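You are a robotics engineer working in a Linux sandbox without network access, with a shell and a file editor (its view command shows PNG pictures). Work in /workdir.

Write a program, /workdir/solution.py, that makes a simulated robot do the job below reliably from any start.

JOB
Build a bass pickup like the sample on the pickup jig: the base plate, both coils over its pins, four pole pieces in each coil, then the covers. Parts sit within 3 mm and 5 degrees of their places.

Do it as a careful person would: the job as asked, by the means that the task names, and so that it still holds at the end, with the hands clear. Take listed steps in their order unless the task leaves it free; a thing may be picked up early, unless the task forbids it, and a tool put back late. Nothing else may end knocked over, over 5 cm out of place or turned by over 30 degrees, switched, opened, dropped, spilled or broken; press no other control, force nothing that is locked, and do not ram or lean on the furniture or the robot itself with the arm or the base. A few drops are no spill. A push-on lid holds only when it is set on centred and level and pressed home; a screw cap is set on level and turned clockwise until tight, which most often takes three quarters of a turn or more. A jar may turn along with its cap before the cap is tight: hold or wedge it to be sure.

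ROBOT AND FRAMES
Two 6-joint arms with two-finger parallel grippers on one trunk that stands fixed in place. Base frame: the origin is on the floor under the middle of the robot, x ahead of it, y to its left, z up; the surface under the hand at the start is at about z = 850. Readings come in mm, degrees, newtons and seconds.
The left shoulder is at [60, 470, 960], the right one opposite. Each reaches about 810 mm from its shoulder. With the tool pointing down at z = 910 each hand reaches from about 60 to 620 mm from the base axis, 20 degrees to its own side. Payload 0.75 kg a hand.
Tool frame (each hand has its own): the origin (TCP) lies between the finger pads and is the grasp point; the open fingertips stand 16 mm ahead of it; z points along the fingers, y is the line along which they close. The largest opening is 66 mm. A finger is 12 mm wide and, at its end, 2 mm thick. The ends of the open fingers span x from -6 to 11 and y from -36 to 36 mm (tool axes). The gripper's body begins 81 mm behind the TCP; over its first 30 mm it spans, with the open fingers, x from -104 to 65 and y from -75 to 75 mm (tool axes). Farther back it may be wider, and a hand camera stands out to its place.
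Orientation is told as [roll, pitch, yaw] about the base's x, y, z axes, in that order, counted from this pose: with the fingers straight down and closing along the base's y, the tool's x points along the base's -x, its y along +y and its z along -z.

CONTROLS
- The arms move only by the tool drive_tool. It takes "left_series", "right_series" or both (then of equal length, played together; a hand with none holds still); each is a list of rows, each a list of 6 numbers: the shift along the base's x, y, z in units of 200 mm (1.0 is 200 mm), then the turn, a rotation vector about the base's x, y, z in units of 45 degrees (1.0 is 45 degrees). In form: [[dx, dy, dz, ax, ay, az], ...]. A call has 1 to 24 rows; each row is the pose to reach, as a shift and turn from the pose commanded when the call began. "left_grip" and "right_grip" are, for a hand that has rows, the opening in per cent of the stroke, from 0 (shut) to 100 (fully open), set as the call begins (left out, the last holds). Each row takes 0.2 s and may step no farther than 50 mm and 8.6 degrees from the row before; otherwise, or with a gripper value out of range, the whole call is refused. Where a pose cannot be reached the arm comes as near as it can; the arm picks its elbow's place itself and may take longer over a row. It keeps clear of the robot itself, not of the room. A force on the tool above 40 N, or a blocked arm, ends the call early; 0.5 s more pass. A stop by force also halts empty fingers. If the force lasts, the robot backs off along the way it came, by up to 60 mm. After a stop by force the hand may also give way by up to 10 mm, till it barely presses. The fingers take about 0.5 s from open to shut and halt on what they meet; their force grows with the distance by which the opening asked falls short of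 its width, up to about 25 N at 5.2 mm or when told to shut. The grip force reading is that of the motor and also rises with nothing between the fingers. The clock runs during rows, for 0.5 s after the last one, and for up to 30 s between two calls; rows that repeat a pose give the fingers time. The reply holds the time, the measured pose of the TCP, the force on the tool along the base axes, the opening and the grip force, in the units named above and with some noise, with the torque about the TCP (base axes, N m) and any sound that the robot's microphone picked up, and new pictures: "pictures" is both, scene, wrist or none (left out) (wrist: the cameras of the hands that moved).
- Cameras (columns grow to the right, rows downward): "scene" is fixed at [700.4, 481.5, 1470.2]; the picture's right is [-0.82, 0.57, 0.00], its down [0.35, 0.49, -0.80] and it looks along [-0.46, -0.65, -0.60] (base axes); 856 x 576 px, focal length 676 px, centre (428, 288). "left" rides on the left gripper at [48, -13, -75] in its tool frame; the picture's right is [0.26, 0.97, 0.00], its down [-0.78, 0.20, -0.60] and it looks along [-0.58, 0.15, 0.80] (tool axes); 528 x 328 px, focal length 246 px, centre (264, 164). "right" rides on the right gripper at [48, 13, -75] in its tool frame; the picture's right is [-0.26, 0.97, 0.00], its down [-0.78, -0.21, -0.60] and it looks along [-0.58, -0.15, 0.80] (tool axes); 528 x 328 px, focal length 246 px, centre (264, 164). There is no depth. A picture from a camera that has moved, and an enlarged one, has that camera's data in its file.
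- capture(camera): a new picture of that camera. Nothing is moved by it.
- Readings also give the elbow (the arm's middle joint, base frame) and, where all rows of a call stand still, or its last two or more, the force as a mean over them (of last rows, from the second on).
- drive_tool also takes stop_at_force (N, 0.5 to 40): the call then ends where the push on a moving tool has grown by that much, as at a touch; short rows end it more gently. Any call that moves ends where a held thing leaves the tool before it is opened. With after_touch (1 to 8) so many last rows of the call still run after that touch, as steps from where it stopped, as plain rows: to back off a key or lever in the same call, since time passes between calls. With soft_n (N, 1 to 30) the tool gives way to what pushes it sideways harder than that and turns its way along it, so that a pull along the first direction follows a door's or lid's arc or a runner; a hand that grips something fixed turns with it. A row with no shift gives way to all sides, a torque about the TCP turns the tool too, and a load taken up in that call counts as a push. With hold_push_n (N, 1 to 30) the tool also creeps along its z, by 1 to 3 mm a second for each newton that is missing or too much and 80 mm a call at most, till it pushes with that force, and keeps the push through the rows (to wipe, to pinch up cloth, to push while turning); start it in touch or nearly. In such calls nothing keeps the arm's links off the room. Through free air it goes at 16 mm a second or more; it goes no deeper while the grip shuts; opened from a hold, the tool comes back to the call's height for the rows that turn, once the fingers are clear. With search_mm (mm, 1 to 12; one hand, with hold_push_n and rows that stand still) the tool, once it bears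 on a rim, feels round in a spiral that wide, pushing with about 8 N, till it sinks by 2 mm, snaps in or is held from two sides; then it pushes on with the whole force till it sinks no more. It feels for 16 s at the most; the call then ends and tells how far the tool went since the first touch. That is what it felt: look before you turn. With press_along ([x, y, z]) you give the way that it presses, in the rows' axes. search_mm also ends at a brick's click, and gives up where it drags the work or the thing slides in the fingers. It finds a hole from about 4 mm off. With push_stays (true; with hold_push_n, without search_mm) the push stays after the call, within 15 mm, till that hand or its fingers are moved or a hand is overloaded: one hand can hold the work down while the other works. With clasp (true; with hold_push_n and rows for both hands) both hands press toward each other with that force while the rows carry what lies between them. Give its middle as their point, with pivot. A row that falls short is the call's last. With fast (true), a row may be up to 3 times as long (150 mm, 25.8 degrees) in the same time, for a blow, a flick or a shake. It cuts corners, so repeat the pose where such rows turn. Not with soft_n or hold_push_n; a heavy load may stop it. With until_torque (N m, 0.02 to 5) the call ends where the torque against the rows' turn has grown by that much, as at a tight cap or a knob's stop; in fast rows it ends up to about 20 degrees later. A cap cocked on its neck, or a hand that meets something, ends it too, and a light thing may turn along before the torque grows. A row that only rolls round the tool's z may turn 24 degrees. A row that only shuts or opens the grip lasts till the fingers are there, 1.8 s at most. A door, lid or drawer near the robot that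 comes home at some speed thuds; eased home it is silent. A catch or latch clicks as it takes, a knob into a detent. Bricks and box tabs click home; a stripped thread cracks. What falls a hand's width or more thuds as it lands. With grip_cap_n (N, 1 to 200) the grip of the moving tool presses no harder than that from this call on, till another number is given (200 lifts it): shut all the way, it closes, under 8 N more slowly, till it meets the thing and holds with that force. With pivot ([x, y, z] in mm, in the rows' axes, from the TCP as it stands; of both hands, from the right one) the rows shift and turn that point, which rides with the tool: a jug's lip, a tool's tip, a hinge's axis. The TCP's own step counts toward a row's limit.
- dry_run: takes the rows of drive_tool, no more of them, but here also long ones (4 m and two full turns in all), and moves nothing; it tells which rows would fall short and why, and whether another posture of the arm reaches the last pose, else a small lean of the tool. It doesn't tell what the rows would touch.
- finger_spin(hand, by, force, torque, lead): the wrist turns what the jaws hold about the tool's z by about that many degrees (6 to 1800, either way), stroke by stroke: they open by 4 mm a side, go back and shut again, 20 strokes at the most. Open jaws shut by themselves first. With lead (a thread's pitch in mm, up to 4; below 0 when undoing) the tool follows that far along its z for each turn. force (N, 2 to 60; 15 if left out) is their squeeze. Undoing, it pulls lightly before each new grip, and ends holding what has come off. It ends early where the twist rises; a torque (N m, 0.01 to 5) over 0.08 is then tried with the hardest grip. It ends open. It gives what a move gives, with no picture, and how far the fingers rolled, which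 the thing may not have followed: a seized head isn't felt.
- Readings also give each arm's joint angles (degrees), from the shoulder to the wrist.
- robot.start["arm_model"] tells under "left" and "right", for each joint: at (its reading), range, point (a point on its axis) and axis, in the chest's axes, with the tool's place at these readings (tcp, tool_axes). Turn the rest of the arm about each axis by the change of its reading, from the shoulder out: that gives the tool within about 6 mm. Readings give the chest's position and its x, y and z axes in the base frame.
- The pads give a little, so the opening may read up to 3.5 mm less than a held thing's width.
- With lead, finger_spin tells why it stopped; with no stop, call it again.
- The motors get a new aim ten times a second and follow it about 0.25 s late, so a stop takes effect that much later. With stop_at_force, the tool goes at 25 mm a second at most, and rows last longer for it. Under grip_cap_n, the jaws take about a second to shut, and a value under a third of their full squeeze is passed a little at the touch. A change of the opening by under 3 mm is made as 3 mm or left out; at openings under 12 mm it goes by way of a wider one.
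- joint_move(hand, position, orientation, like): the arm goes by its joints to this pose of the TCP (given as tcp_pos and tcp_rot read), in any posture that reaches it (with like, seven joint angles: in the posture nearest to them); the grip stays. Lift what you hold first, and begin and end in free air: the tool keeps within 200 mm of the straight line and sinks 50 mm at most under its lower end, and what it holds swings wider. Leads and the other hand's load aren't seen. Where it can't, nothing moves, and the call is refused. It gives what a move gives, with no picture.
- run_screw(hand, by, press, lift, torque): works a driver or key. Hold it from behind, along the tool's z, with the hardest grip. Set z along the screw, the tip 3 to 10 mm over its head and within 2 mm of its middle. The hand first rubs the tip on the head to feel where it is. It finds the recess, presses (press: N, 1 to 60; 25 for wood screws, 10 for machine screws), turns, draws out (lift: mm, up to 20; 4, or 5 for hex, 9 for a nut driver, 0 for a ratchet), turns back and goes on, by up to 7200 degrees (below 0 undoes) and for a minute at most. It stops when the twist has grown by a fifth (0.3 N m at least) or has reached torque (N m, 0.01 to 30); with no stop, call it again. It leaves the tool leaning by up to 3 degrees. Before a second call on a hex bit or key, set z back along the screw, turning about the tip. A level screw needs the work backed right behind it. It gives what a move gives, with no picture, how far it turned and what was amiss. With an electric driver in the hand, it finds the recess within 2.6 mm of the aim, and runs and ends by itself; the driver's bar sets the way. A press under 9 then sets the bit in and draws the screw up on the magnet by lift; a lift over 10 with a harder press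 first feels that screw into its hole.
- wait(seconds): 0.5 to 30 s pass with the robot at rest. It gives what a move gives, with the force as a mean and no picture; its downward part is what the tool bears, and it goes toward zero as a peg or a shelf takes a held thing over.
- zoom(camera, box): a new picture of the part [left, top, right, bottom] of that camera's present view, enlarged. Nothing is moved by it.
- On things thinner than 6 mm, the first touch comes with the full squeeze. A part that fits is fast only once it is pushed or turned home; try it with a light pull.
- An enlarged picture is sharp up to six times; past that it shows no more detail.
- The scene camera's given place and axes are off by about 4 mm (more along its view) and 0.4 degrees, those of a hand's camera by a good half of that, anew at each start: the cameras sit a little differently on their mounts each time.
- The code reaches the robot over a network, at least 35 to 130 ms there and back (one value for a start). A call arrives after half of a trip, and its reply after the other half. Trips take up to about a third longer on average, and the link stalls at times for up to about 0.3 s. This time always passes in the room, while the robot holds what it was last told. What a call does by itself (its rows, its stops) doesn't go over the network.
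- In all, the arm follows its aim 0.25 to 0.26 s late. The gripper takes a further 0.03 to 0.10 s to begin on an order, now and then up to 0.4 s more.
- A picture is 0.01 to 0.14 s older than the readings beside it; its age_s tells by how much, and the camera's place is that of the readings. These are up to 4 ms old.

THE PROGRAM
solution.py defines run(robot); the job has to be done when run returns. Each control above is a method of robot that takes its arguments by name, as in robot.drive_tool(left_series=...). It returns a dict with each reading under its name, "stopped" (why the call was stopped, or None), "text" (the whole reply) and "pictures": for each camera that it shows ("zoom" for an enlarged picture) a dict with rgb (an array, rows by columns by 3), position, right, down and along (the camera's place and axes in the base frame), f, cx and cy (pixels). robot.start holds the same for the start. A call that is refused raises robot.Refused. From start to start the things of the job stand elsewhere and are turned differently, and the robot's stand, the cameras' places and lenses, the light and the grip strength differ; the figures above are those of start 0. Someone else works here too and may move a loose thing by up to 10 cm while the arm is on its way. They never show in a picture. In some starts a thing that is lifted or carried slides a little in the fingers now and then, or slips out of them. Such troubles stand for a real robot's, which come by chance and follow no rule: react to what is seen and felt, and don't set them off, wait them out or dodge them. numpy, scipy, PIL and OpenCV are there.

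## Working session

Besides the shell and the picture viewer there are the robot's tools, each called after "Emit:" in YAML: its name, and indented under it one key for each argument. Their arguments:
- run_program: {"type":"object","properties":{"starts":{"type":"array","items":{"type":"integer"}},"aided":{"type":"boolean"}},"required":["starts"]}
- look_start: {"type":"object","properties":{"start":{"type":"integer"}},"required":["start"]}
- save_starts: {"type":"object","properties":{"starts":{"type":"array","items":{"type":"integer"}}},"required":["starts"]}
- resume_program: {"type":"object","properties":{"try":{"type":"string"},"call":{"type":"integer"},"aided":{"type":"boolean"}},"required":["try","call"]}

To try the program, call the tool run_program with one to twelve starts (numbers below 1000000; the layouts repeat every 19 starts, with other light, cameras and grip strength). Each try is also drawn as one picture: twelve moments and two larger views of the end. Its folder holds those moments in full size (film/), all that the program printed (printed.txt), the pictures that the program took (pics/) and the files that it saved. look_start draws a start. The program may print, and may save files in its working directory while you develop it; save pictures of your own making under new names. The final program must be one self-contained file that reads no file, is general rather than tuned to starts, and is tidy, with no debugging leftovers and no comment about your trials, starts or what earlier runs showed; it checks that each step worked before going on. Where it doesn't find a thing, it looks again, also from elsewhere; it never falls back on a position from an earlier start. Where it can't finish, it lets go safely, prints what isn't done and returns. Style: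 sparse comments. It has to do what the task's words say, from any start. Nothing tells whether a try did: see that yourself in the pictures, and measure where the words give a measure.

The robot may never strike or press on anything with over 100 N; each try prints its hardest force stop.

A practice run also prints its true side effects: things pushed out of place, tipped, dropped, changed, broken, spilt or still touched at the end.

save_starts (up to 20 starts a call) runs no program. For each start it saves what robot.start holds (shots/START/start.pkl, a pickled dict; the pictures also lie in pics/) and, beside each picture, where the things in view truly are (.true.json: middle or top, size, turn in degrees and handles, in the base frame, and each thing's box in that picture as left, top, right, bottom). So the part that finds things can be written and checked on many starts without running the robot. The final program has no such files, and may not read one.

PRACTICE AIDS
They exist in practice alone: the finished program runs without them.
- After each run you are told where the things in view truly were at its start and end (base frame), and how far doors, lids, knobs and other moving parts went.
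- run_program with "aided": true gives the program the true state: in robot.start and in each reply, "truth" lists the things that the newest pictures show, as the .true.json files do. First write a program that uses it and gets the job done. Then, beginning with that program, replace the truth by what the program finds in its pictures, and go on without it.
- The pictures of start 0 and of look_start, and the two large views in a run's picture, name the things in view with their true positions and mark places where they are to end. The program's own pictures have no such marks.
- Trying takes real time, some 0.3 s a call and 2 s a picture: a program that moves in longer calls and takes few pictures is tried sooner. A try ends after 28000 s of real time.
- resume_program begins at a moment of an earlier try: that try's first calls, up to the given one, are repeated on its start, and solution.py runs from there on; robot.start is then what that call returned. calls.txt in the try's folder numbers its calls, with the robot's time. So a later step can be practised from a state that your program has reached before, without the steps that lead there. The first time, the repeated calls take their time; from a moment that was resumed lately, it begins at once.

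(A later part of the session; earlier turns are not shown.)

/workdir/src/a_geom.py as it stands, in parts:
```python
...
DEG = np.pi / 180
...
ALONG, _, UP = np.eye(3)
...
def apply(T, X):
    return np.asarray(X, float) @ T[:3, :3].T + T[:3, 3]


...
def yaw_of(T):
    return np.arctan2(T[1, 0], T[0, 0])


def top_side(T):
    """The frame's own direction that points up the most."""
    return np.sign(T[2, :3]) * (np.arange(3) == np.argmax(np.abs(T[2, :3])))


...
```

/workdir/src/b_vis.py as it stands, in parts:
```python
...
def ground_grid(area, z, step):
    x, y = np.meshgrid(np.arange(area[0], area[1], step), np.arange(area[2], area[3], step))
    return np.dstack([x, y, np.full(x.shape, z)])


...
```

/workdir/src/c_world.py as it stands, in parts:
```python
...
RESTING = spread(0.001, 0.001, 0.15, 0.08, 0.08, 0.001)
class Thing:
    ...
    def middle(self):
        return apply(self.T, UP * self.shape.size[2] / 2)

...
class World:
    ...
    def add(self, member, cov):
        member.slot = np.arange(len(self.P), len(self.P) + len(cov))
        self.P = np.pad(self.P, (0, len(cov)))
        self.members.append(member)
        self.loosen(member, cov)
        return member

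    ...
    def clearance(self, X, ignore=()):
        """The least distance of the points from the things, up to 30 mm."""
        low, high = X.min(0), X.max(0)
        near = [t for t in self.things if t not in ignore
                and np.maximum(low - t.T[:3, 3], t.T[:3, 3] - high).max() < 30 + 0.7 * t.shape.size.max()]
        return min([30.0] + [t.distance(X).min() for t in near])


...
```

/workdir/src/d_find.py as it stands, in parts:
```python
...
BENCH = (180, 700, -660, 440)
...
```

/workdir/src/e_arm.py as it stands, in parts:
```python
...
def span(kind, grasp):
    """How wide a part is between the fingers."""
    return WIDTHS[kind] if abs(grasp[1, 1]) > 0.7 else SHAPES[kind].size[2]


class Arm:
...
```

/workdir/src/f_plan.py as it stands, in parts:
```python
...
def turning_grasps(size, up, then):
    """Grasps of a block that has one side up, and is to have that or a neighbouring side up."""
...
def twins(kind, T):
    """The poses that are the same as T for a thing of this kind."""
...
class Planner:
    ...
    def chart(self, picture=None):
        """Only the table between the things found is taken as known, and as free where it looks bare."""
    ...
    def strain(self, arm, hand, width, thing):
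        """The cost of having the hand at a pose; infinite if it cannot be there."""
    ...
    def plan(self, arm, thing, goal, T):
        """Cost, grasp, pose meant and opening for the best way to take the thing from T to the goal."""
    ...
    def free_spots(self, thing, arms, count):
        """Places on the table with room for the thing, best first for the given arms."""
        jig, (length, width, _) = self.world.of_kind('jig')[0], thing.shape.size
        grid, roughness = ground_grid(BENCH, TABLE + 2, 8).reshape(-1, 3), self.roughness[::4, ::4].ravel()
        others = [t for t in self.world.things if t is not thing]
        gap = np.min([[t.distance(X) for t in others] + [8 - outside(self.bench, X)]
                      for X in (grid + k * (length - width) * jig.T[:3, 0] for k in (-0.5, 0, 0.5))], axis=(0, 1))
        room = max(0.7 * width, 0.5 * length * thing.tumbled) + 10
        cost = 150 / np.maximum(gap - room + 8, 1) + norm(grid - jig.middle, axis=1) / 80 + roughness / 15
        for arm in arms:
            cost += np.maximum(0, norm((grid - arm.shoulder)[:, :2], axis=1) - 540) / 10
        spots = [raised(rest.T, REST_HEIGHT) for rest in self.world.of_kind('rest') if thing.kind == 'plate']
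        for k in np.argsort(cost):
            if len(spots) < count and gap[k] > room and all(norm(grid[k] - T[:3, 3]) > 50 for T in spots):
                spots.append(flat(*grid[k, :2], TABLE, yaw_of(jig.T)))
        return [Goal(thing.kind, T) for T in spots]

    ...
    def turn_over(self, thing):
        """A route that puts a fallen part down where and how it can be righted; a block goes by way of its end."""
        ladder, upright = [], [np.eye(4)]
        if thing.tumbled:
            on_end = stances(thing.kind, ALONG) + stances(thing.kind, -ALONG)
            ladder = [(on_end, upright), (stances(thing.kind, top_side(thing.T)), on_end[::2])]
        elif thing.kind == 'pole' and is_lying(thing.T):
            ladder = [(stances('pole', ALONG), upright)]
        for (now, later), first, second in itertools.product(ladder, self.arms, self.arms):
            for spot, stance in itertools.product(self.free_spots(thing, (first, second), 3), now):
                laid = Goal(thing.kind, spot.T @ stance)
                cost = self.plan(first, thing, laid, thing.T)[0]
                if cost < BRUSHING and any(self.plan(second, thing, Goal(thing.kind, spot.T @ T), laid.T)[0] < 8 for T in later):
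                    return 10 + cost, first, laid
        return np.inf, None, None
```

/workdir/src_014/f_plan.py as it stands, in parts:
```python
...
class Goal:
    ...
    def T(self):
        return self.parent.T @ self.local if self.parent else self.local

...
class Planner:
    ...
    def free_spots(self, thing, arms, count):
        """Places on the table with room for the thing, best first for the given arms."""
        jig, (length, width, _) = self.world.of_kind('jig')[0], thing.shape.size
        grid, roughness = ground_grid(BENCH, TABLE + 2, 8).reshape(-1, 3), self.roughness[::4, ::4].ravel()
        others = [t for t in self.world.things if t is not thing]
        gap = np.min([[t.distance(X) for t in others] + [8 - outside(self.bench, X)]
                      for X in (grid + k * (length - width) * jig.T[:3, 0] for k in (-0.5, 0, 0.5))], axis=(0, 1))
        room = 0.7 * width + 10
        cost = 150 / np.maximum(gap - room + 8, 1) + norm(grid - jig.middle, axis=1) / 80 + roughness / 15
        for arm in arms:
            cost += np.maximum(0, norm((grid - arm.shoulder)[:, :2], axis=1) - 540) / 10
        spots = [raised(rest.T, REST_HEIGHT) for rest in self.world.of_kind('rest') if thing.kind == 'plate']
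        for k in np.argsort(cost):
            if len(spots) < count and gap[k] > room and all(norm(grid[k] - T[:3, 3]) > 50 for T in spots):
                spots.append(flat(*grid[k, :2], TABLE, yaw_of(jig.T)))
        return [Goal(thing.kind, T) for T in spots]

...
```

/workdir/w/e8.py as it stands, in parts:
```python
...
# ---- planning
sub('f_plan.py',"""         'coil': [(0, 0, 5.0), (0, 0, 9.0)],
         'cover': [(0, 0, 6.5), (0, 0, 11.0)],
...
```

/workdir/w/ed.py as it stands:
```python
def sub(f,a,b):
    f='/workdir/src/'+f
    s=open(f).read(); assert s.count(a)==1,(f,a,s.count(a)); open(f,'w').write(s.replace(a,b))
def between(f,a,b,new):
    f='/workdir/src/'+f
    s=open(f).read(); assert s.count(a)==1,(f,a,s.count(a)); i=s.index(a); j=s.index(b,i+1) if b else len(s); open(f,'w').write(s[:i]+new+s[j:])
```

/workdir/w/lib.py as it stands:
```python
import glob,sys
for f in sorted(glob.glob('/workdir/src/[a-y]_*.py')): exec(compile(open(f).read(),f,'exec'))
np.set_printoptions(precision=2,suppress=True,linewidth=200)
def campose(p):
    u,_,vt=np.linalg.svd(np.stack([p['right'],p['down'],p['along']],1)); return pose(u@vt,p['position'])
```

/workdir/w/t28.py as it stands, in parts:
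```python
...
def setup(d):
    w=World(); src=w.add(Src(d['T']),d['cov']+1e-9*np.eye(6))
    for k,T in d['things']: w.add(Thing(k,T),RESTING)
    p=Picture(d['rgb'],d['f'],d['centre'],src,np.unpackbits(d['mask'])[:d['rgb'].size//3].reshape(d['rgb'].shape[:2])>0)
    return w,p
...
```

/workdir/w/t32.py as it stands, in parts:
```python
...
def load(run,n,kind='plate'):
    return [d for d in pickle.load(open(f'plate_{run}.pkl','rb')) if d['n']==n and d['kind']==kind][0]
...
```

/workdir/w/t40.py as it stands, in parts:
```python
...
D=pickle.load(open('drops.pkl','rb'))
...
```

```bash
cd /workdir; cat src/b_vis.py; cat w/t44.py; cat w/exp_drop.py w/exp_inject.py
```

```text
# ---------------------------------------------------------------- pictures

class Picture:
    def __init__(self, rgb, f, centre, source, mask=None):
        self.rgb, self.f, self.centre, self.source = rgb, float(f), np.array(centre, float), source
        self.size = np.array(rgb.shape[1::-1])
        self.mask = np.zeros(rgb.shape[:2], bool) if mask is None else mask
        self.cache = {}

    @classmethod
    def of(cls, shot, source):
        return cls(np.asarray(shot['rgb'], np.uint8), shot['f'], (shot['cx'] - 0.5, shot['cy'] - 0.5), source)

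    def pixels(self, X):
        return X[..., :2] * (self.f / np.maximum(X[..., 2:], 1.0)) + self.centre.astype(X.dtype)

    def shows(self, uv, margin=3):
        ok = ((uv > margin) & (uv < self.size - 1 - margin)).all(-1)
        ok[ok] = ~self.mask[uv[ok][:, 1].astype(int), uv[ok][:, 0].astype(int)]
        return ok

    def around(self, uv, margin):
        a = np.clip(uv.min(0) - margin, 0, self.size - 16).astype(int)
        b = np.clip(uv.max(0) + margin, a + 16, self.size).astype(int)
        window = np.s_[a[1]:b[1], a[0]:b[0]]
        return Picture(self.rgb[window], self.f, self.centre - a, self.source, self.mask[window])

    def masked(self, mask):
        return Picture(self.rgb, self.f, self.centre, self.source, mask > 0)

    def soft(self, sigma):
        if sigma not in self.cache:
            self.cache[sigma] = cv2.GaussianBlur(self.rgb.astype(np.float32), (0, 0), sigma)
        return self.cache[sigma]

    def whiteness(self, sigma):
        sigma = usual_blur(sigma)
        if ('white', sigma) not in self.cache:
            self.cache['white', sigma] = cv2.GaussianBlur(self.rgb.min(2).astype(np.float32), (0, 0), sigma) * ~self.mask
        return self.cache['white', sigma]

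    def grain(self, sigma):
        """Edge directions as cosine and sine of the doubled angle, scaled by local prominence."""
        sigma = usual_blur(sigma)
        if ('grain', sigma) not in self.cache:
            gx, gy = (cv2.Sobel(self.soft(sigma), cv2.CV_32F, *d) * (sigma / 8) for d in ((1, 0), (0, 1)))
            energy = (gx * gx + gy * gy).sum(2) * ~self.mask
            weight = ~self.mask / (energy + cv2.GaussianBlur(energy, (0, 0), 3 * sigma) + 3)
            both = [(gy * gy - gx * gx).sum(2) * weight, -2 * (gx * gy).sum(2) * weight]
            self.cache['grain', sigma] = np.dstack(both).astype(np.float32)
        return self.cache['grain', sigma]

    def project(self, M, edges):
        """Camera points, pixels and pixel tangents of edges at the pose M in the camera's frame."""
        X = apply(M, edges[:, :3])
        uv = self.pixels(X)
        along = self.pixels(X + 0.1 * edges[:, 3:6] @ M[:3, :3].T) - uv
        return X, uv, along / (norm(along, axis=1, keepdims=True) + 1e-9)

    def agreement(self, uv, along, sigma):
        """For each row of pixel sets, how well edges with the given tangents show there."""
        doubled = np.stack([along[:, 0] ** 2 - along[:, 1] ** 2, 2 * along[:, 0] * along[:, 1]], 1)
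        return sample(self.grain(sigma), uv).reshape(len(uv), -1) @ doubled.ravel() / len(along)

    def nearest_edges(self, uv, along, radius):
        """Offsets along the normals to the most likely edge; NaN where there is none."""
        normal = along[:, ::-1] * [1, -1]
        steps = np.arange(-radius - 1, radius + 2)
        grid = uv[:, None] + steps[:, None] * normal[:, None]
        image = self.soft(0.8 if radius < 7 else 1.4)
        profile = sum(sample(image, grid + k * along[:, None]) for k in (-1.5, 0, 1.5))
        slope = norm(profile[:, 2:] - profile[:, :-2], axis=2) / 6
        slope *= sample((~self.mask).astype(np.float32), grid)[:, 1:-1] > 0.99
        a, b, c = slope[:, :-2], slope[:, 1:-1], slope[:, 2:]
        peaks = b * ((b >= a) & (b > c) & (b > 2) & (a * c > 0))
        best = np.argmax(np.sqrt(peaks) * np.exp(-(steps[2:-2] / radius) ** 2), 1)
        at = np.arange(len(uv)), best
        offset = steps[2:-2][best] + 0.5 * (a[at] - c[at]) / np.minimum(a[at] - 2 * b[at] + c[at], -1e-6)
        return np.where(peaks[at] > 0, offset, np.nan), normal


def usual_blur(sigma):
    return 1.25 ** round(np.log(max(sigma, 0.8)) / np.log(1.25))


def sample(image, uv):
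    return cv2.remap(image, uv.astype(np.float32), None, cv2.INTER_LINEAR)


def pixel_jacobian(picture, M, edges, X, normal):
    a = picture.f / X[:, 2:] * np.c_[normal, -(normal * X[:, :2]).sum(1) / X[:, 2]] @ M[:3, :3]
    return np.c_[a, np.cross(edges[:, :3], a)]


class Fit:
    """A pose in a camera's frame, with the quadratic form of what the edges say about it."""

    def __init__(self, M, quality=0.0, seen=0, H=None, b=None):
        self.M, self.quality, self.seen, self.H, self.b = M, quality, seen, H, b


def refine(picture, M, prior, S, outline, radius):
    """Pulls the edges onto the picture, from M, under the prior pose with covariance S."""
    stiffness = inv(S)
    for reach in np.geomspace(max(radius, 3), 3, 4).round().astype(int):
        edges = outline(M)
        _, uv, along = picture.project(M, edges)
        keep = picture.shows(uv)
        if keep.sum() < 12:
            return Fit(M)
        edges, uv, along = edges[keep], uv[keep], along[keep]
        offset, normal = picture.nearest_edges(uv, along, reach)
        found = np.isfinite(offset)
        target = uv + np.nan_to_num(offset)[:, None] * normal
        for scale in (0.5, 0.3, 0.22, 0.22):
            X = apply(M, edges[:, :3])
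            miss = ((target - picture.pixels(X)) * normal).sum(1)
            J = pixel_jacobian(picture, M, edges, X, normal)
            weight = found / (1 + (miss / (scale * reach)) ** 2) ** 2 * (4 / reach) ** 2
            H, b = J.T @ (J * weight[:, None]), J.T @ (weight * miss)
            step = np.linalg.solve(H + stiffness, b - stiffness @ untwist(inv(prior) @ M))
            M = M @ twist(step)
    _, uv, along = picture.project(M, edges)
    quality = picture.agreement(uv[None], along, 0.12 * picture.f / norm(M[:3, 3]))[0]
    return Fit(M, quality, len(edges), H, b - H @ step)


def locate(picture, prior, S, outline, step):
    """Tries many poses drawn from the prior on blurred edges and refines the best few."""
    edges = outline(prior)
    if len(edges) < 12:
        return Fit(prior)
    X, uv, along = picture.project(prior, edges)
    step *= picture.f / norm(X.mean(0))
    root = np.linalg.cholesky(S)
    J = pixel_jacobian(picture, prior, edges, X, along[:, ::-1] * [1, -1]) @ root
    widths = np.linalg.svd(J, compute_uv=False) / np.sqrt(len(edges))
    picture = picture.around(uv, 20 + 6 * norm(widths))
    if widths[0] < 0.5 * step:
        return refine(picture, prior, prior, S, outline, 3 + 4 * widths[0])
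    count = int(min(30000, 60 * np.prod(np.maximum(1, 2 * widths / step))))
    draws = np.random.default_rng(0).normal(0, 1.25, (count, 6))
    draws[0] = 0
    few = np.linspace(0, len(edges) - 1, min(len(edges), 110)).astype(int)
    X, moves = X[few].astype(np.float32), (draws @ root.T).astype(np.float32)
    levers = np.stack([np.broadcast_to(e, (len(few), 3)) for e in np.eye(3)]
                      + [np.cross(e, edges[few, :3]) for e in np.eye(3)]) @ prior[:3, :3].T
    levers = levers.reshape(6, -1).astype(np.float32)
    scores = np.concatenate([
        picture.agreement(picture.pixels(X + (part @ levers).reshape(len(part), -1, 3)), along[few], 0.8 * step)
        for part in np.array_split(moves, 1 + count // 4000)]) - 0.002 * (draws ** 2).sum(1)
    fits = []
    for _ in range(1 + min(6, count // 300)):
        best = np.argmax(scores)
        fit = refine(picture, prior @ twist(moves[best].astype(float)), prior, S, outline, 2.5 * step)
        miss = np.linalg.solve(root, untwist(inv(prior) @ fit.M))
        fits.append((fit.quality * min(1, fit.seen / (0.6 * max(picture.shows(picture.project(prior, edges)[1]).sum(), 1)))
                     - 0.002 * miss @ miss, len(fits), fit))
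        scores[norm((draws - draws[best]) @ np.linalg.qr(J)[1].T, axis=1) < 0.8 * step * np.sqrt(len(edges))] = -9
    return max(fits)[2]


def peaks(scores, count, gap):
    """Row and column of the highest separate peaks."""
    scores, found = scores.copy(), []
    for _ in range(count):
        row, column = np.unravel_index(np.argmax(scores), scores.shape)
        found.append((row, column))
        cv2.circle(scores, (int(column), int(row)), gap, -9, -1)
    return found


def ground_grid(area, z, step):
    x, y = np.meshgrid(np.arange(area[0], area[1], step), np.arange(area[2], area[3], step))
    return np.dstack([x, y, np.full(x.shape, z)])


def pattern_scores(picture, camera, grid, patterns):
    """For each pattern of level edges, how well it shows around each point of a level grid."""
    step, X = grid[0, 1, 0] - grid[0, 0, 0], apply(inv(camera), grid)
    uv = picture.pixels(X)
    blur = round(max(0.8, 0.4 * step * picture.f / np.median(norm(X, axis=2))), 1)
    above = Picture(sample(picture.soft(blur), uv), 1, (0, 0), None, ~picture.shows(uv, 8))
    reach = int(max(np.abs(edges[:, :2]).max() for edges, _ in patterns) / step) + 2
    padded = [fft.next_fast_len(n + reach) for n in grid.shape[:2]]
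    spectrum = fft.fft2(above.grain(0.8).view(np.complex64)[..., 0], padded)
    for edges, weights in patterns:
        u, v = (edges[:, :2] / step).round().astype(int).T
        kernel = np.zeros(padded, np.complex64)
        np.add.at(kernel, (-v, -u), np.exp(-2j * np.arctan2(edges[:, 4], edges[:, 3])) * weights)
        yield fft.ifft2(spectrum * fft.fft2(kernel)).real[:grid.shape[0], :grid.shape[1]]


def scan_tops(picture, camera, shape, base, area, count):
    """Likely poses of a flat-topped shape, from its top edges in a view from above."""
    rows = shape.rows[shape.rows[:, 8] > 0.5]
    heights, tally = np.unique(rows[:, 2], return_counts=True)
    rows = rows[rows[:, 2] == heights[np.argmax(tally)]]
    step = 1.4 if shape.size[0] < 100 else 2.5
    grid = ground_grid(area, base + rows[0, 2], step)
    yaws = np.arange(0, np.pi, 1.6 / (int(norm(shape.size[:2]) / 2 / step) + 2))
    patterns = [((rows.reshape(-1, 3) @ turn(UP * yaw).T).reshape(rows.shape), 1 / len(rows)) for yaw in yaws]
    best, best_yaw = np.full(grid.shape[:2], -9, np.float32), np.zeros(grid.shape[:2])
    for yaw, score in zip(yaws, pattern_scores(picture, camera, grid, patterns)):
        best_yaw[score > best] = yaw
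        best = np.maximum(best, score)
    return [flat(*grid[at][:2], base, best_yaw[at]) for at in peaks(best, count, int(20 / step))]


def scan_tumbled(picture, camera, shape, area, count):
    """Likely poses of a block that may lie any way up, askew and on other things."""
    eye, centred, found = camera[:3, 3], pose(p=-UP * shape.size[2] / 2), []
    for z in TABLE + 10, TABLE + 26:
        grid = ground_grid(area, z, 1.3)
        middle, patterns = grid.mean((0, 1)), []
        for R in shape.tumbles:
            T = pose(R, middle) @ centred
            edges = shape.all_in_view(apply(inv(T), eye))
            rays = apply(T, [edges[:, :3], edges[:, :3] + edges[:, 3:6]]) - eye
            points, ahead = eye - middle + rays * (z - eye[2]) / rays[..., 2:]
            # Edges that fall together count once, and the long ones, which many things have, by half.
            _, apart = np.unique((points[:, :2] / 2.5).round() @ [1, 1000], return_index=True)
            patterns.append((np.c_[points, ahead - points][apart], unit(2 - (np.abs(edges[apart, 3]) > 0.999))))
        for R, score in zip(shape.tumbles, pattern_scores(picture, camera, grid, patterns)):
            point = grid.reshape(-1, 3)[np.argmax(score)]
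            found.append((score.max(), pose(turn(np.cross(unit(middle - eye), unit(point - eye))) @ R, point)))
    best = []
    for _, T in sorted(found, key=lambda pair: -pair[0])[:20 * count]:
        if sum(norm((T - other)[:2, 3]) < 15 for other in best) < 12:
            best.append(T)
    return [T @ centred for T in best[:count]]


def gleam(picture, M, moves):
    """For each shift of a lying pole piece, how much lighter its back is than all around it."""
    eye = inv(M)[:3, 3]
    spots = [(0, 3.5), (0, 9.5), (0, 15.5), (0, -4.5), (0, 23.5), (-7, 6), (-7, 13), (7, 6), (7, 13)]
    X = apply(M, [aside * unit([-eye[1], eye[0], 0]) + along * UP for aside, along in spots]).astype(np.float32)
    light = sample(picture.whiteness(1.3 * picture.f / M[2, 3]), picture.pixels(X + moves))
    back, around = light[:, :3].min(1), light[:, 3:].max(1)
    return np.clip((back - around) / (back + 20), 0, 1) * (light > 0).all(1)


def rod_outline(picture, M, moves):
    """For each shift of a pole piece, how well both its flanks and its ends show."""
    edges = SHAPES['pole'].in_view(inv(M)[:3, 3])
    flank = np.abs(edges[:, 5]) > 0.9
    X, _, along = picture.project(M, edges)
    flanks, ends = (np.maximum(0, picture.agreement(picture.pixels(X[part].astype(np.float32) + moves),
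                                                    along[part], 0.5 * picture.f / M[2, 3]))
                    for part in (np.flatnonzero(flank)[1::3], np.flatnonzero(~flank)[::2]))
    return np.sqrt(flanks) * ends


def scan_rods(picture, camera, stances, rate, area, count):
    """The best rated poses of a pole piece in any of the stances, which are poses above the base's origin."""
    grid = ground_grid(area, 0.0, 1.0)
    best, best_stance = np.full(grid.shape[:2], -9, np.float32), np.zeros(grid.shape[:2], int)
    for row, column in itertools.product(range(0, grid.shape[0], 60), range(0, grid.shape[1], 60)):
        window = np.s_[row:row + 60, column:column + 60]
        shifts = grid[window].reshape(-1, 3)
        moves = ((shifts - shifts.mean(0)) @ camera[:3, :3]).astype(np.float32)[:, None]
        X = apply(inv(camera), shifts + (TABLE + 8) * UP)
        if X[:, 2].min() < 40 or not picture.shows(picture.pixels(X)).any():
            continue
        close = picture.around(picture.pixels(X), 24 * picture.f / X[:, 2].min())
        for k, stance in enumerate(stances):
            score = rate(close, inv(camera) @ pose(p=shifts.mean(0)) @ stance, moves).reshape(best[window].shape)
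            best_stance[window][score > best[window]] = k
            best[window] = np.maximum(best[window], score)
    return [pose(p=grid[at]) @ stances[best_stance[at]] for at in peaks(best, count, 7)]
from t40 import *
import pickle
class R: pass
run='015_start13'
L=pickle.load(open(f'/workdir/runs/{run}/log.pkl','rb'))
for i in (12,18,27,30,36,39,48,57,69,78):
    d=D[i]; w,p=setup(d); r=R(); r.start=dict(L[0][2]); r.start['pictures']=r.start['cams']
    arms=[Arm(r,w,s) for s in ('right','left')]; pl=Planner(w,arms); pl.chart(); pl.roughness=np.zeros(ground_grid(BENCH,0,2).shape[:2])
    k=d['kind']; t=w.add(Thing(k,d['ref']),RESTING); goal=Goal(k,flat(30,-17,3),w.of_kind('plate')[0]); s='%d %s:'%(i,k)
    for step in range(5):
        t0=time.time(); c,arm,stop=pl.route(t,goal)
        if arm is None: s+=' INF %.0fs'%(time.time()-t0); break
        _,g,src,op=pl.plan(arm,t,stop,t.T); h=src@g
        s+='  [%s %.1f %s lean %.0f roll %.0f -> %s %.0fs]'%(top_side(t.T).astype(int),c,arm.side[0],np.arccos(-h[2,2])/DEG,np.arcsin(h[2,1])/DEG,'goal' if stop is goal else stop.T[:2,3].round(),time.time()-t0)
        if stop is goal: break
        t.T=stop.T
    print(s,flush=True)


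def _edge_point(job, rng, parallel):
    obst = [t for t in job.world.things if t.kind in ('jig', 'jig', 'holder', 'rest', 'sample', 'coil', 'cover')]
    w = np.array([{'jig': 6, 'holder': 1, 'rest': 1.5, 'sample': 1, 'coil': 0.7, 'cover': 0.7}[t.kind] for t in obst])
    t = obst[rng.choice(len(obst), p=w / w.sum())]
    L, W = t.shape.size[:2] / 2
    if t.kind == 'sample': W = 37
    out = rng.uniform(1, 9) if parallel else rng.uniform(-14, 14)
    if rng.random() < 0.7:
        s = rng.choice([-1, 1]) if t.kind != 'sample' else -1
        p, yaw = [rng.uniform(-L, L) * 0.8, s * (W + out), 0], 0
    else:
        p, yaw = [rng.choice([-1, 1]) * (L + out), rng.uniform(-W, W) * 0.8, 0], np.pi / 2
    return apply(t.T, p), yaw_of(t.T) + (yaw + rng.normal(0, 0.15) if parallel else rng.uniform(0, np.pi)), t.kind

def _drop(job, arm, rng, parallel, roll):
    for _ in range(60):
        p, yaw, on = _edge_point(job, rng, parallel)
        hands = [flat(p[0], p[1], TABLE + 68, yaw + k * np.pi) @ pose(turn([roll * DEG, 0, 0])) @ arm.grasp for k in (0, 1)]
        hands = [h for h in hands if arm.reaches(h) and norm(arm.wrist(h)) < 560 and outside(job.planner.bench, p[None])[0] < 0]
        if hands:
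            arm.travel(min(hands, key=lambda h: abs(arm.joints(h)[5])))
            P('DROP', arm.held.kind, 'on', on, p.round(), 'parallel', parallel, 'roll', round(roll))
            return arm.grip(arm.width + 10)

class _Abort(Exception): pass
_left = dict(plate=1, coil=2, cover=2, pole=0); _rng = {}; _cool = dict(k=0)
_approach = Job.approach
def _inject(job, arm, goal):
    rng = _rng.setdefault(0, np.random.default_rng(int(abs(job.arms[0].q.sum()) * 1e6)))
    k = goal.kind
    if goal.parent and _left[k] and (k != 'plate' or rng.random() < 0.5):
        _left[k] -= 1
        parallel = rng.random() < 0.45 and k != 'plate'
        try: _drop(job, arm, rng, parallel, 0)
        finally:
            r = arm.robot.wait(seconds=1.5)
            if any('SOUND' in l and 'thud' in l for l in _S['lines'][-5:]): raise _Abort('fell through')
    _left['plate'] = 0
    return _approach(job, arm, goal)
Job.approach = _inject
def _build(job):
    job.prepare()
    plate, = job.fill([Goal('plate', flat(0, 0, 20), job.world.of_kind('jig')[0])])
    coils = job.fill([Goal('coil', flat(30 * s, -17 * s, 3), plate) for s in SIDES])
    job.fill([Goal('cover', np.eye(4), coil) for coil in coils])
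Job.build = _build
def _true(r, j, k, p, *a):
    if j.world.lost_at is not None and _S['truth']:
        t = [t for t in _S['truth'] if k in t['name'] and 'rest' not in t['name'] and 'holder' not in t['name']]
        if t: t = min(t, key=lambda t: norm((p - t['centre'])[:2])); P('  TRUE', t['centre'], 'yaw', t['yaw'], 'tilt', t['tilt'])
_wrap(Job, 'examine', after=_true)
```

```bash
cd /workdir/w; export OMP_NUM_THREADS=1 OPENBLAS_NUM_THREADS=1; cat t40.py; python3 - <<'E'
from ed import *
sub('f_plan.py',"""        room = max(0.7 * width, 0.5 * length * thing.tumbled) + 10
""","""        room = 0.7 * width + 10
""")
sub('f_plan.py',"""                cost = self.plan(first, thing, laid, thing.T)[0]
""","""                roomy = self.world.clearance(apply(laid.T, thing.shape.corners), [thing]) > 8
                cost = self.plan(first, thing, laid, thing.T)[0] if roomy else np.inf
""")
E
./build.sh; timeout 560 python3 t44.py
```

```text
from t28 import *
D=pickle.load(open('drops.pkl','rb'))
for d in pickle.load(open('box_014_start40.pkl','rb')):
    d['true']=dict(tilt=30); d['ref']=pose(Rotation.from_euler('xyz',[31,1,71],degrees=True).as_matrix(),(344,-182,876))@pose(p=-7*UP); D.append(d)
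def err(kind,A,B):
    c=SHAPES[kind].corners; a,b=apply(A,c),apply(B,c)
    if kind=='cover' and A[:3,2]@B[:3,2]<0: return 99
    return norm(a[:,None]-b[None],axis=2).min(1).mean()
if __name__=='__main__':
  out={}
  for i,d in enumerate(D):
    if i%2!=int(sys.argv[1]): continue
    w,p=setup(d); t0=time.time(); fresh=unexplained(w,p); k=d['kind']
    out[i]=scan_tumbled(fresh,d['T'],SHAPES[k],d['area'],48)
  pickle.dump(out,open(f'cand{sys.argv[1]}.pkl','wb'))
1912 ../solution.py
12 coil:  [[ 0 -1  0] 12.8 r lean 32 roll -0 -> [ 371. -396.] 1s]  [[1 0 0] 4.1 r lean 38 roll 0 -> [ 364. -396.] 1s]  [[0 0 1] 0.2 r lean 0 roll 0 -> goal 0s]
18 cover:  [[ 0 -1  0] 12.6 r lean 39 roll 1 -> [ 474. -402.] 1s]  [[1 0 0] 3.8 r lean 52 roll 0 -> [ 468. -396.] 1s]  [[0 0 1] 0.2 r lean 0 roll 0 -> goal 0s]
27 cover: INF 1s
30 cover: INF 2s
36 cover: INF 2s
39 cover: INF 2s
48 cover:  [[ 0  0 -1] 15.4 r lean 20 roll 0 -> [380. 116.] 5s]  [[ 0  0 -1] 16.4 r lean 20 roll 0 -> [380. 116.] 6s]  [[ 0  0 -1] 16.4 r lean 20 roll 0 -> [380. 116.] 7s]  [[ 0  0 -1] 16.4 r lean 20 roll 0 -> [380. 116.] 7s]  [[ 0  0 -1] 16.4 r lean 20 roll 0 -> [380. 116.] 6s]
57 cover: INF 2s
69 cover: INF 2s
78 coil:  [[0 0 1] 1.7 r lean 31 roll 31 -> goal 0s]
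```

```bash
cd /workdir/w; export OMP_NUM_THREADS=1 OPENBLAS_NUM_THREADS=1; cat t28.py; cat > t45.py <<'E'
from t40 import *
import pickle
class R: pass
run='015_start13'
L=pickle.load(open(f'/workdir/runs/{run}/log.pkl','rb'))
for i in map(int,sys.argv[1:]):
    d=D[i]; w,p=setup(d); r=R(); r.start=dict(L[0][2]); r.start['pictures']=r.start['cams']
    arms=[Arm(r,w,s) for s in ('right','left')]; pl=Planner(w,arms); pl.chart(); pl.roughness=np.zeros(ground_grid(BENCH,0,2).shape[:2])
    k=d['kind']; t=w.add(Thing(k,d['ref']),RESTING)
    print(i,k,t.middle.round(),top_side(t.T),t.T[2,:3].round(2),'yaw',round(yaw_of(t.T)/DEG),[(x.kind,x.middle.round()[:2].astype(int).tolist()) for x in w.things if x.kind not in('pole',)])
    for arm in arms:
        for then in (ALONG,-ALONG,top_side(t.T)):
            gs=turning_grasps(t.shape.size,top_side(t.T),then)
            print(' ',arm.side,then,[round(min(pl.strain(arm,s@g,span(k,g)+6,t) for s in twins(k,t.T)),1) for g,c in gs][:20])
    for a in itertools.product(arms,repeat=2): print('  spots',a[0].side,a[1].side,[s.T[:2,3].round().tolist() for s in pl.free_spots(t,a,3)])
E
python3 t45.py 27 30 36 39 48 57 69 | sed 's/np.float64//g'
```

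```text
from lib import *
import pickle,time
class Src:
    def __init__(s,T): s.T=T
    def camera(s): return s.T,adjoint(s.T)
    def nudge(s,x): s.T=s.T@twist(x)
def setup(d):
    w=World(); src=w.add(Src(d['T']),d['cov']+1e-9*np.eye(6))
    for k,T in d['things']: w.add(Thing(k,T),RESTING)
    p=Picture(d['rgb'],d['f'],d['centre'],src,np.unpackbits(d['mask'])[:d['rgb'].size//3].reshape(d['rgb'].shape[:2])>0)
    return w,p
if __name__=='__main__':
  false=[]
  for d in pickle.load(open('det_012_start4.pkl','rb')):
    w,p=setup(d); t0=time.time(); fresh=unexplained(w,p); area=BENCH if d['scene'] else d['area']
    true=np.array([437,22] if d['n']<756 else [417,53]); o=[]
    for T in scan_rods(fresh,d['T'],LYING,gleam,area,30 if d['scene'] else 4):
        T=supported(w,Thing('pole',T),d['T'][:3,3]); s=Sighting(w,fresh,'pole',T); m=s.thing.middle
        r=(gleam(fresh,inv(d['T'])@T)[0],gleam(fresh,s.fit.M)[0],s.merit,s.fit.quality)
        if norm(m[:2]-true)<9: o.append('(%d,%d) g %.2f %.2f lik %.2f q %.2f shift %.1f'%(*m[:2],*r,norm((s.T-T)[:3,3])))
        else: false.append((*r,*m[:2],d['n']))
    if o: print(d['n'],'scene' if d['scene'] else '','%.1fs'%(time.time()-t0),*o[:1])
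  false=np.array(false); print(false[np.argsort(-false[:,0]-false[:,2])[:10]])
27 cover [364.  -3. 871.] [-0. -0.  1.] [-0.15 -0.63  0.76] yaw 5 [('jig', [334, -99]), ('sample', [459, -100]), ('holder', [441, 102]), ('rest', [309, 116]), ('cover', [252, -290]), ('plate', [334, -100]), ('cover', [364, -3])]
  right [1. 0. 0.] [inf, (2.9), (4.0), inf, inf, inf, inf, inf, inf, inf]
  right [-1. -0. -0.] [inf, (2.9), (4.0), inf, inf, inf, inf, inf, inf, inf]
  right [-0. -0.  1.] [inf, inf, inf, inf, inf, inf, inf, inf, inf, inf, inf, inf, inf, inf, inf, inf, inf, inf, inf, inf]
  left [1. 0. 0.] [inf, (2.2), (2.0), (2.2), inf, inf, (2.0), inf, inf, inf]
  left [-1. -0. -0.] [inf, (2.2), (2.0), (2.2), inf, inf, (2.0), inf, inf, inf]
  left [-0. -0.  1.] [(1.9), (1.9), (1.9), (1.9), (2.1), (1.9), (1.9), (2.1), (1.9), (1.9), (1.9), (1.9), (2.1), (2.0), (2.0), (2.1), (2.1), (2.0), (2.0), (2.1)]
  spots right right [[308.0, -252.0]]
  spots right left [[308.0, -252.0]]
  spots left right [[308.0, -252.0]]
  spots left left [[308.0, -252.0]]
30 cover [ 321. -249.  867.] [ 0.  0. -1.] [ 0.19  0.19 -0.96] yaw -166 [('jig', [334, -99]), ('sample', [459, -99]), ('holder', [441, 102]), ('rest', [309, 116]), ('plate', [334, -100]), ('cover', [321, -249])]
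  right [1. 0. 0.] [(0.7), (0.7), (0.8), (0.7), (0.6), (0.8), (0.8), (0.6), inf, inf]
  right [-1. -0. -0.] [(0.7), (0.7), (0.8), (0.7), (0.6), (0.8), (0.8), (0.6), inf, inf]
  right [ 0.  0. -1.] [(0.6), (0.6), (0.6), (0.6), (0.6), (0.6), (0.6), (0.6), (0.6), (0.6), (0.6), (0.6), (0.8), (0.6), (0.6), (0.8), (0.8), (0.6), (0.6), (0.8)]
  left [1. 0. 0.] [inf, inf, inf, inf, inf, inf, inf, inf, inf, inf]
  left [-1. -0. -0.] [inf, inf, inf, inf, inf, inf, inf, inf, inf, inf]
  left [ 0.  0. -1.] [inf, inf, inf, inf, inf, inf, inf, inf, inf, inf, inf, inf, inf, inf, inf, inf, inf, inf, inf, inf]
  spots right right []
  spots right left []
  spots left right []
  spots left left []
36 cover [364. -49. 870.] [ 0. -0. -1.] [ 0.16 -0.08 -0.98] yaw 153 [('jig', [384, -202]), ('sample', [510, -202]), ('holder', [491, 28]), ('rest', [361, -11]), ('cover', [317, -221]), ('plate', [384, -203]), ('cover', [364, -49])]
  right [1. 0. 0.] [(0.4), (0.4), (0.4), (0.4), (0.4), (0.4), (0.4), (0.4), inf, (0.4)]
  right [-1. -0. -0.] [(0.4), (0.4), (0.4), (0.4), (0.4), (0.4), (0.4), (0.4), inf, (0.4)]
  right [ 0. -0. -1.] [(0.4), (0.4), (0.4), (0.4), (0.4), (0.4), (0.4), (0.4), (0.4), (0.4), (0.4), (0.4), (0.4), (0.4), (0.4), (0.4), (0.4), (0.4), (0.4), (0.4)]
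  left [1. 0. 0.] [(0.4), (0.3), (0.4), (0.3), (0.4), (0.4), (0.5), (0.3), inf, (0.4)]
  left [-1. -0. -0.] [(0.4), (0.3), (0.4), (0.3), (0.4), (0.4), (0.5), (0.3), inf, (0.4)]
  left [ 0. -0. -1.] [inf, inf, inf, inf, inf, inf, inf, inf, inf, inf, inf, inf, (1.1), (1.3), (1.3), (1.1), (1.2), (1.4), (1.4), (1.2)]
  spots right right []
  spots right left []
  spots left right []
  spots left left []
39 cover [ 528. -362.  857.] [ 0.  0. -1.] [ 0.01  0.01 -1.  ] yaw -163 [('jig', [384, -202]), ('sample', [509, -202]), ('holder', [491, 28]), ('rest', [361, -11]), ('plate', [384, -203]), ('cover', [528, -362])]
  right [1. 0. 0.] [inf, inf, inf, inf, inf, inf, inf, inf, inf, inf]
  right [-1. -0. -0.] [inf, inf, inf, inf, inf, inf, inf, inf, inf, inf]
  right [ 0.  0. -1.] [inf, inf, inf, inf, inf, inf, inf, inf, inf, inf, inf, inf, inf, inf, inf, inf, inf, inf, inf, inf]
  left [1. 0. 0.] [inf, inf, inf, inf, inf, inf, inf, inf, inf, inf]
  left [-1. -0. -0.] [inf, inf, inf, inf, inf, inf, inf, inf, inf, inf]
  left [ 0.  0. -1.] [inf, inf, inf, inf, inf, inf, inf, inf, inf, inf, inf, inf, inf, inf, inf, inf, inf, inf, inf, inf]
  spots right right []
  spots right left []
  spots left right []
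  spots left left []
48 cover [ 409. -196.  858.] [-0.  0. -1.] [-0.01  0.01 -1.  ] yaw -91 [('jig', [340, -199]), ('sample', [465, -197]), ('holder', [448, 31]), ('rest', [313, 17]), ('plate', [339, -199]), ('cover', [409, -196])]
  right [1. 0. 0.] [inf, inf, inf, inf, inf, inf, inf, inf, inf, inf]
  right [-1. -0. -0.] [inf, inf, inf, inf, inf, inf, inf, inf, inf, inf]
  right [-0.  0. -1.] [inf, inf, (51.1), (51.1), (51.8), (51.8), (51.8), (51.8), (0.1), (0.2), (0.2), (0.1), (51.5), (52.0), (52.0), (51.5), (51.3), (51.2), (51.2), (51.3)]
  left [1. 0. 0.] [inf, inf, inf, inf, inf, inf, inf, inf, inf, inf]
  left [-1. -0. -0.] [inf, inf, inf, inf, inf, inf, inf, inf, inf, inf]
  left [-0.  0. -1.] [inf, inf, inf, inf, inf, inf, inf, inf, inf, inf, inf, inf, inf, inf, inf, inf, inf, inf, inf, inf]
  spots right right [[380.0, 116.0]]
  spots right left [[380.0, 116.0]]
  spots left right [[380.0, 116.0]]
  spots left left [[380.0, 132.0]]
57 cover [ 413. -288.  863.] [-0. -0. -1.] [-0.01 -0.4  -0.92] yaw -58 [('jig', [335, -202]), ('sample', [461, -201]), ('holder', [431, 10]), ('rest', [312, 10]), ('plate', [335, -202]), ('cover', [413, -288])]
  right [1. 0. 0.] [inf, inf, inf, inf, inf, inf, inf, inf, inf, inf]
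  right [-1. -0. -0.] [inf, inf, inf, inf, inf, inf, inf, inf, inf, inf]
  right [-0. -0. -1.] [inf, inf, (1.3), (1.3), (2.7), inf, inf, (2.7), (1.3), (1.4), (1.4), (1.3), (1.3), (1.4), (1.4), (1.3), (1.3), (1.4), (1.4), (1.3)]
  left [1. 0. 0.] [inf, inf, inf, inf, inf, inf, inf, inf, inf, inf]
  left [-1. -0. -0.] [inf, inf, inf, inf, inf, inf, inf, inf, inf, inf]
  left [-0. -0. -1.] [inf, inf, inf, inf, inf, inf, inf, inf, inf, inf, inf, inf, inf, inf, inf, inf, inf, inf, inf, inf]
  spots right right []
  spots right left []
  spots left right []
  spots left left []
69 cover [377. -23. 865.] [-0.  0. -1.] [-0.01  0.54 -0.84] yaw 128 [('jig', [336, -151]), ('sample', [461, -152]), ('holder', [427, 64]), ('rest', [297, 60]), ('cover', [493, -309]), ('plate', [336, -151]), ('cover', [377, -23])]
  right [1. 0. 0.] [inf, inf, inf, (1.9), inf, inf, inf, (1.9), inf, inf]
  right [-1. -0. -0.] [inf, inf, inf, (1.9), inf, inf, inf, (1.9), inf, inf]
  right [-0.  0. -1.] [(1.7), (1.7), (1.7), (1.7), (1.7), (1.8), (1.8), (1.7), (1.7), (1.8), (1.8), (1.7), (1.7), (1.9), (1.9), (1.7), (1.7), (1.9), (1.9), (1.7)]
  left [1. 0. 0.] [inf, inf, inf, (1.7), inf, inf, inf, (1.7), inf, inf]
  left [-1. -0. -0.] [inf, inf, inf, (1.7), inf, inf, inf, (1.7), inf, inf]
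  left [-0.  0. -1.] [inf, inf, inf, inf, inf, inf, inf, inf, inf, inf, inf, inf, (1.9), (1.7), (1.7), (1.9), (1.9), (1.7), (1.7), (1.9)]
  spots right right []
  spots right left []
  spots left right []
  spots left left []
```

View /workdir/start0/pics/000_scene.png

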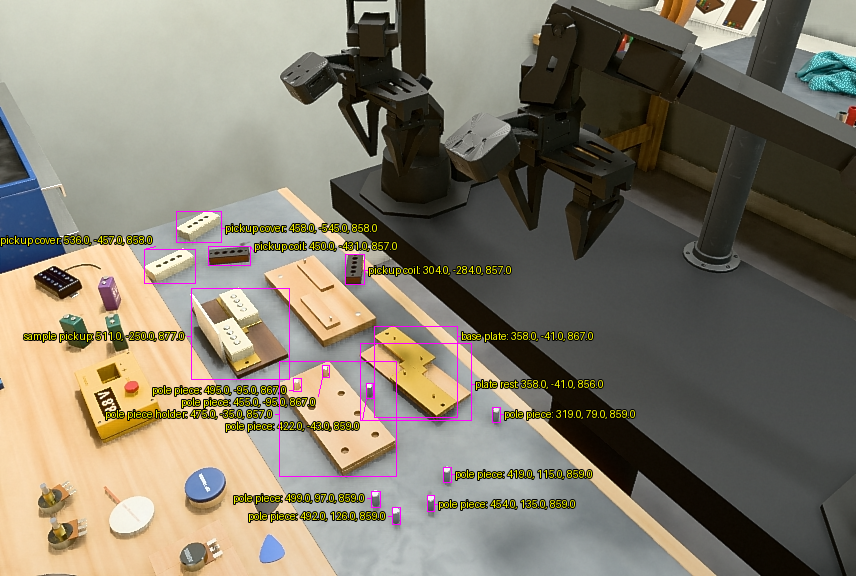

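```bash
cd /workdir/w; cat exp_collect.py | head -60; ls /workdir/runs | tail -30; python3 -c "
import pickle
D=pickle.load(open('drops.pkl','rb')); print(D[0].keys()); print([(i,d.get('run'),d.get('n')) for i,d in enumerate(D)][::3])"
```

```text
def _build(job):
    rng = np.random.default_rng(int(abs(job.arms[0].q.sum()) * 1e6))
    job.prepare()
    world = job.world
    plate, = job.fill([Goal('plate', flat(0, 0, 20), world.of_kind('jig')[0])])
    D = []
    for thing in world.of_kind('coil') + world.of_kind('cover'):
        goal = Goal(thing.kind, flat(30, -17, 3), plate)
        try:
            _, arm, stop = job.planner.route(thing, goal)
            if arm is None or not job.pick(arm, thing, stop): continue
        except Mishap:
            job.clear_hands(); continue
        parallel = rng.random() < 0.55
        try: _drop(job, arm, rng, parallel, rng.uniform(-30, 30) * parallel)
        except Loss: pass
        near = np.r_[world.lost_at[:2], TABLE + 10]
        for turned, reach in (0, 50), (70, 25), (-70, 25):
            for arm in job.nearest_arms(near):
                if job.view(arm, near, turned, 160 + reach):
                    area = square(near, reach + SHAPES[thing.kind].size[0] / 2)
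                    picture = arm.look(np.array(list(itertools.product(area[:2], area[2:], [TABLE + 10]))), 8)
                    job.landmarks(picture)
                    T, moves = arm.camera(); A = adjoint(inv(T)) @ moves; s = arm.slot
                    known = [t.middle for t in world.of_kind(thing.kind)] + [d['true']['centre'] for d in D if d['id'] != id(thing)]
                    tr = [t for t in _S['truth'] if t['name'] == 'pickup ' + thing.kind and all(norm(np.subtract(t['centre'], k)[:2]) > 10 for k in known)]
                    if tr:
                        t = min(tr, key=lambda t: norm(near - t['centre']))
                        D.append(dict(n=_S['n'], id=id(thing), kind=thing.kind, rgb=picture.rgb, f=picture.f, centre=picture.centre, mask=np.packbits(picture.mask), T=T.copy(), cov=A @ world.P[np.ix_(s, s)] @ A.T,
                                      things=[(x.kind, x.T.copy()) for x in world.things], area=area, scene=False, true=t, truth=_S['truth']))
                        P('TRUE', t)
                        near = np.r_[np.array(t['centre'][:2]) + rng.normal(0, 6, 2), TABLE + 10]
                    break
        _S.setdefault('keep', []).append(thing)
        world.lost_at = None
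        pickle.dump(D, open('drops.pkl', 'wb'))
Job.build = _build
013_start30
013_start31
013_start33
013_start34
013_start36
013_start37
014_start20
014_start23
014_start24
014_start27
014_start31
014_start35
014_start37
014_start38
014_start39
014_start40
014_start41
014_start43
015_start0
015_start1
015_start10
015_start12
015_start13
015_start2
015_start23
015_start3
015_start5
015_start6
015_start7
015_start9
dict_keys(['n', 'id', 'kind', 'rgb', 'f', 'centre', 'mask', 'T', 'cov', 'things', 'area', 'scene', 'true', 'truth', 'run', 'ref', 'q'])
[(0, '015_start10', 118), (3, '015_start10', 158), (6, '015_start12', 118), (9, '015_start12', 145), (12, '015_start13', 102), (15, '015_start13', 130), (18, '015_start13', 159), (21, '015_start2', 99), (24, '015_start2', 127), (27, '015_start2', 157), (30, '015_start2', 190), (33, '015_start23', 150), (36, '015_start23', 179), (39, '015_start23', 207), (42, '015_start3', 119), (45, '015_start3', 177), (48, '015_start3', 207), (51, '015_start5', 102), (54, '015_start5', 129), (57, '015_start5', 164), (60, '015_start6', 206), (63, '015_start6', 233), (66, '015_start7', 255), (69, '015_start7', 310), (72, '015_start9', 102), (75, '015_start9', 134)]
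```

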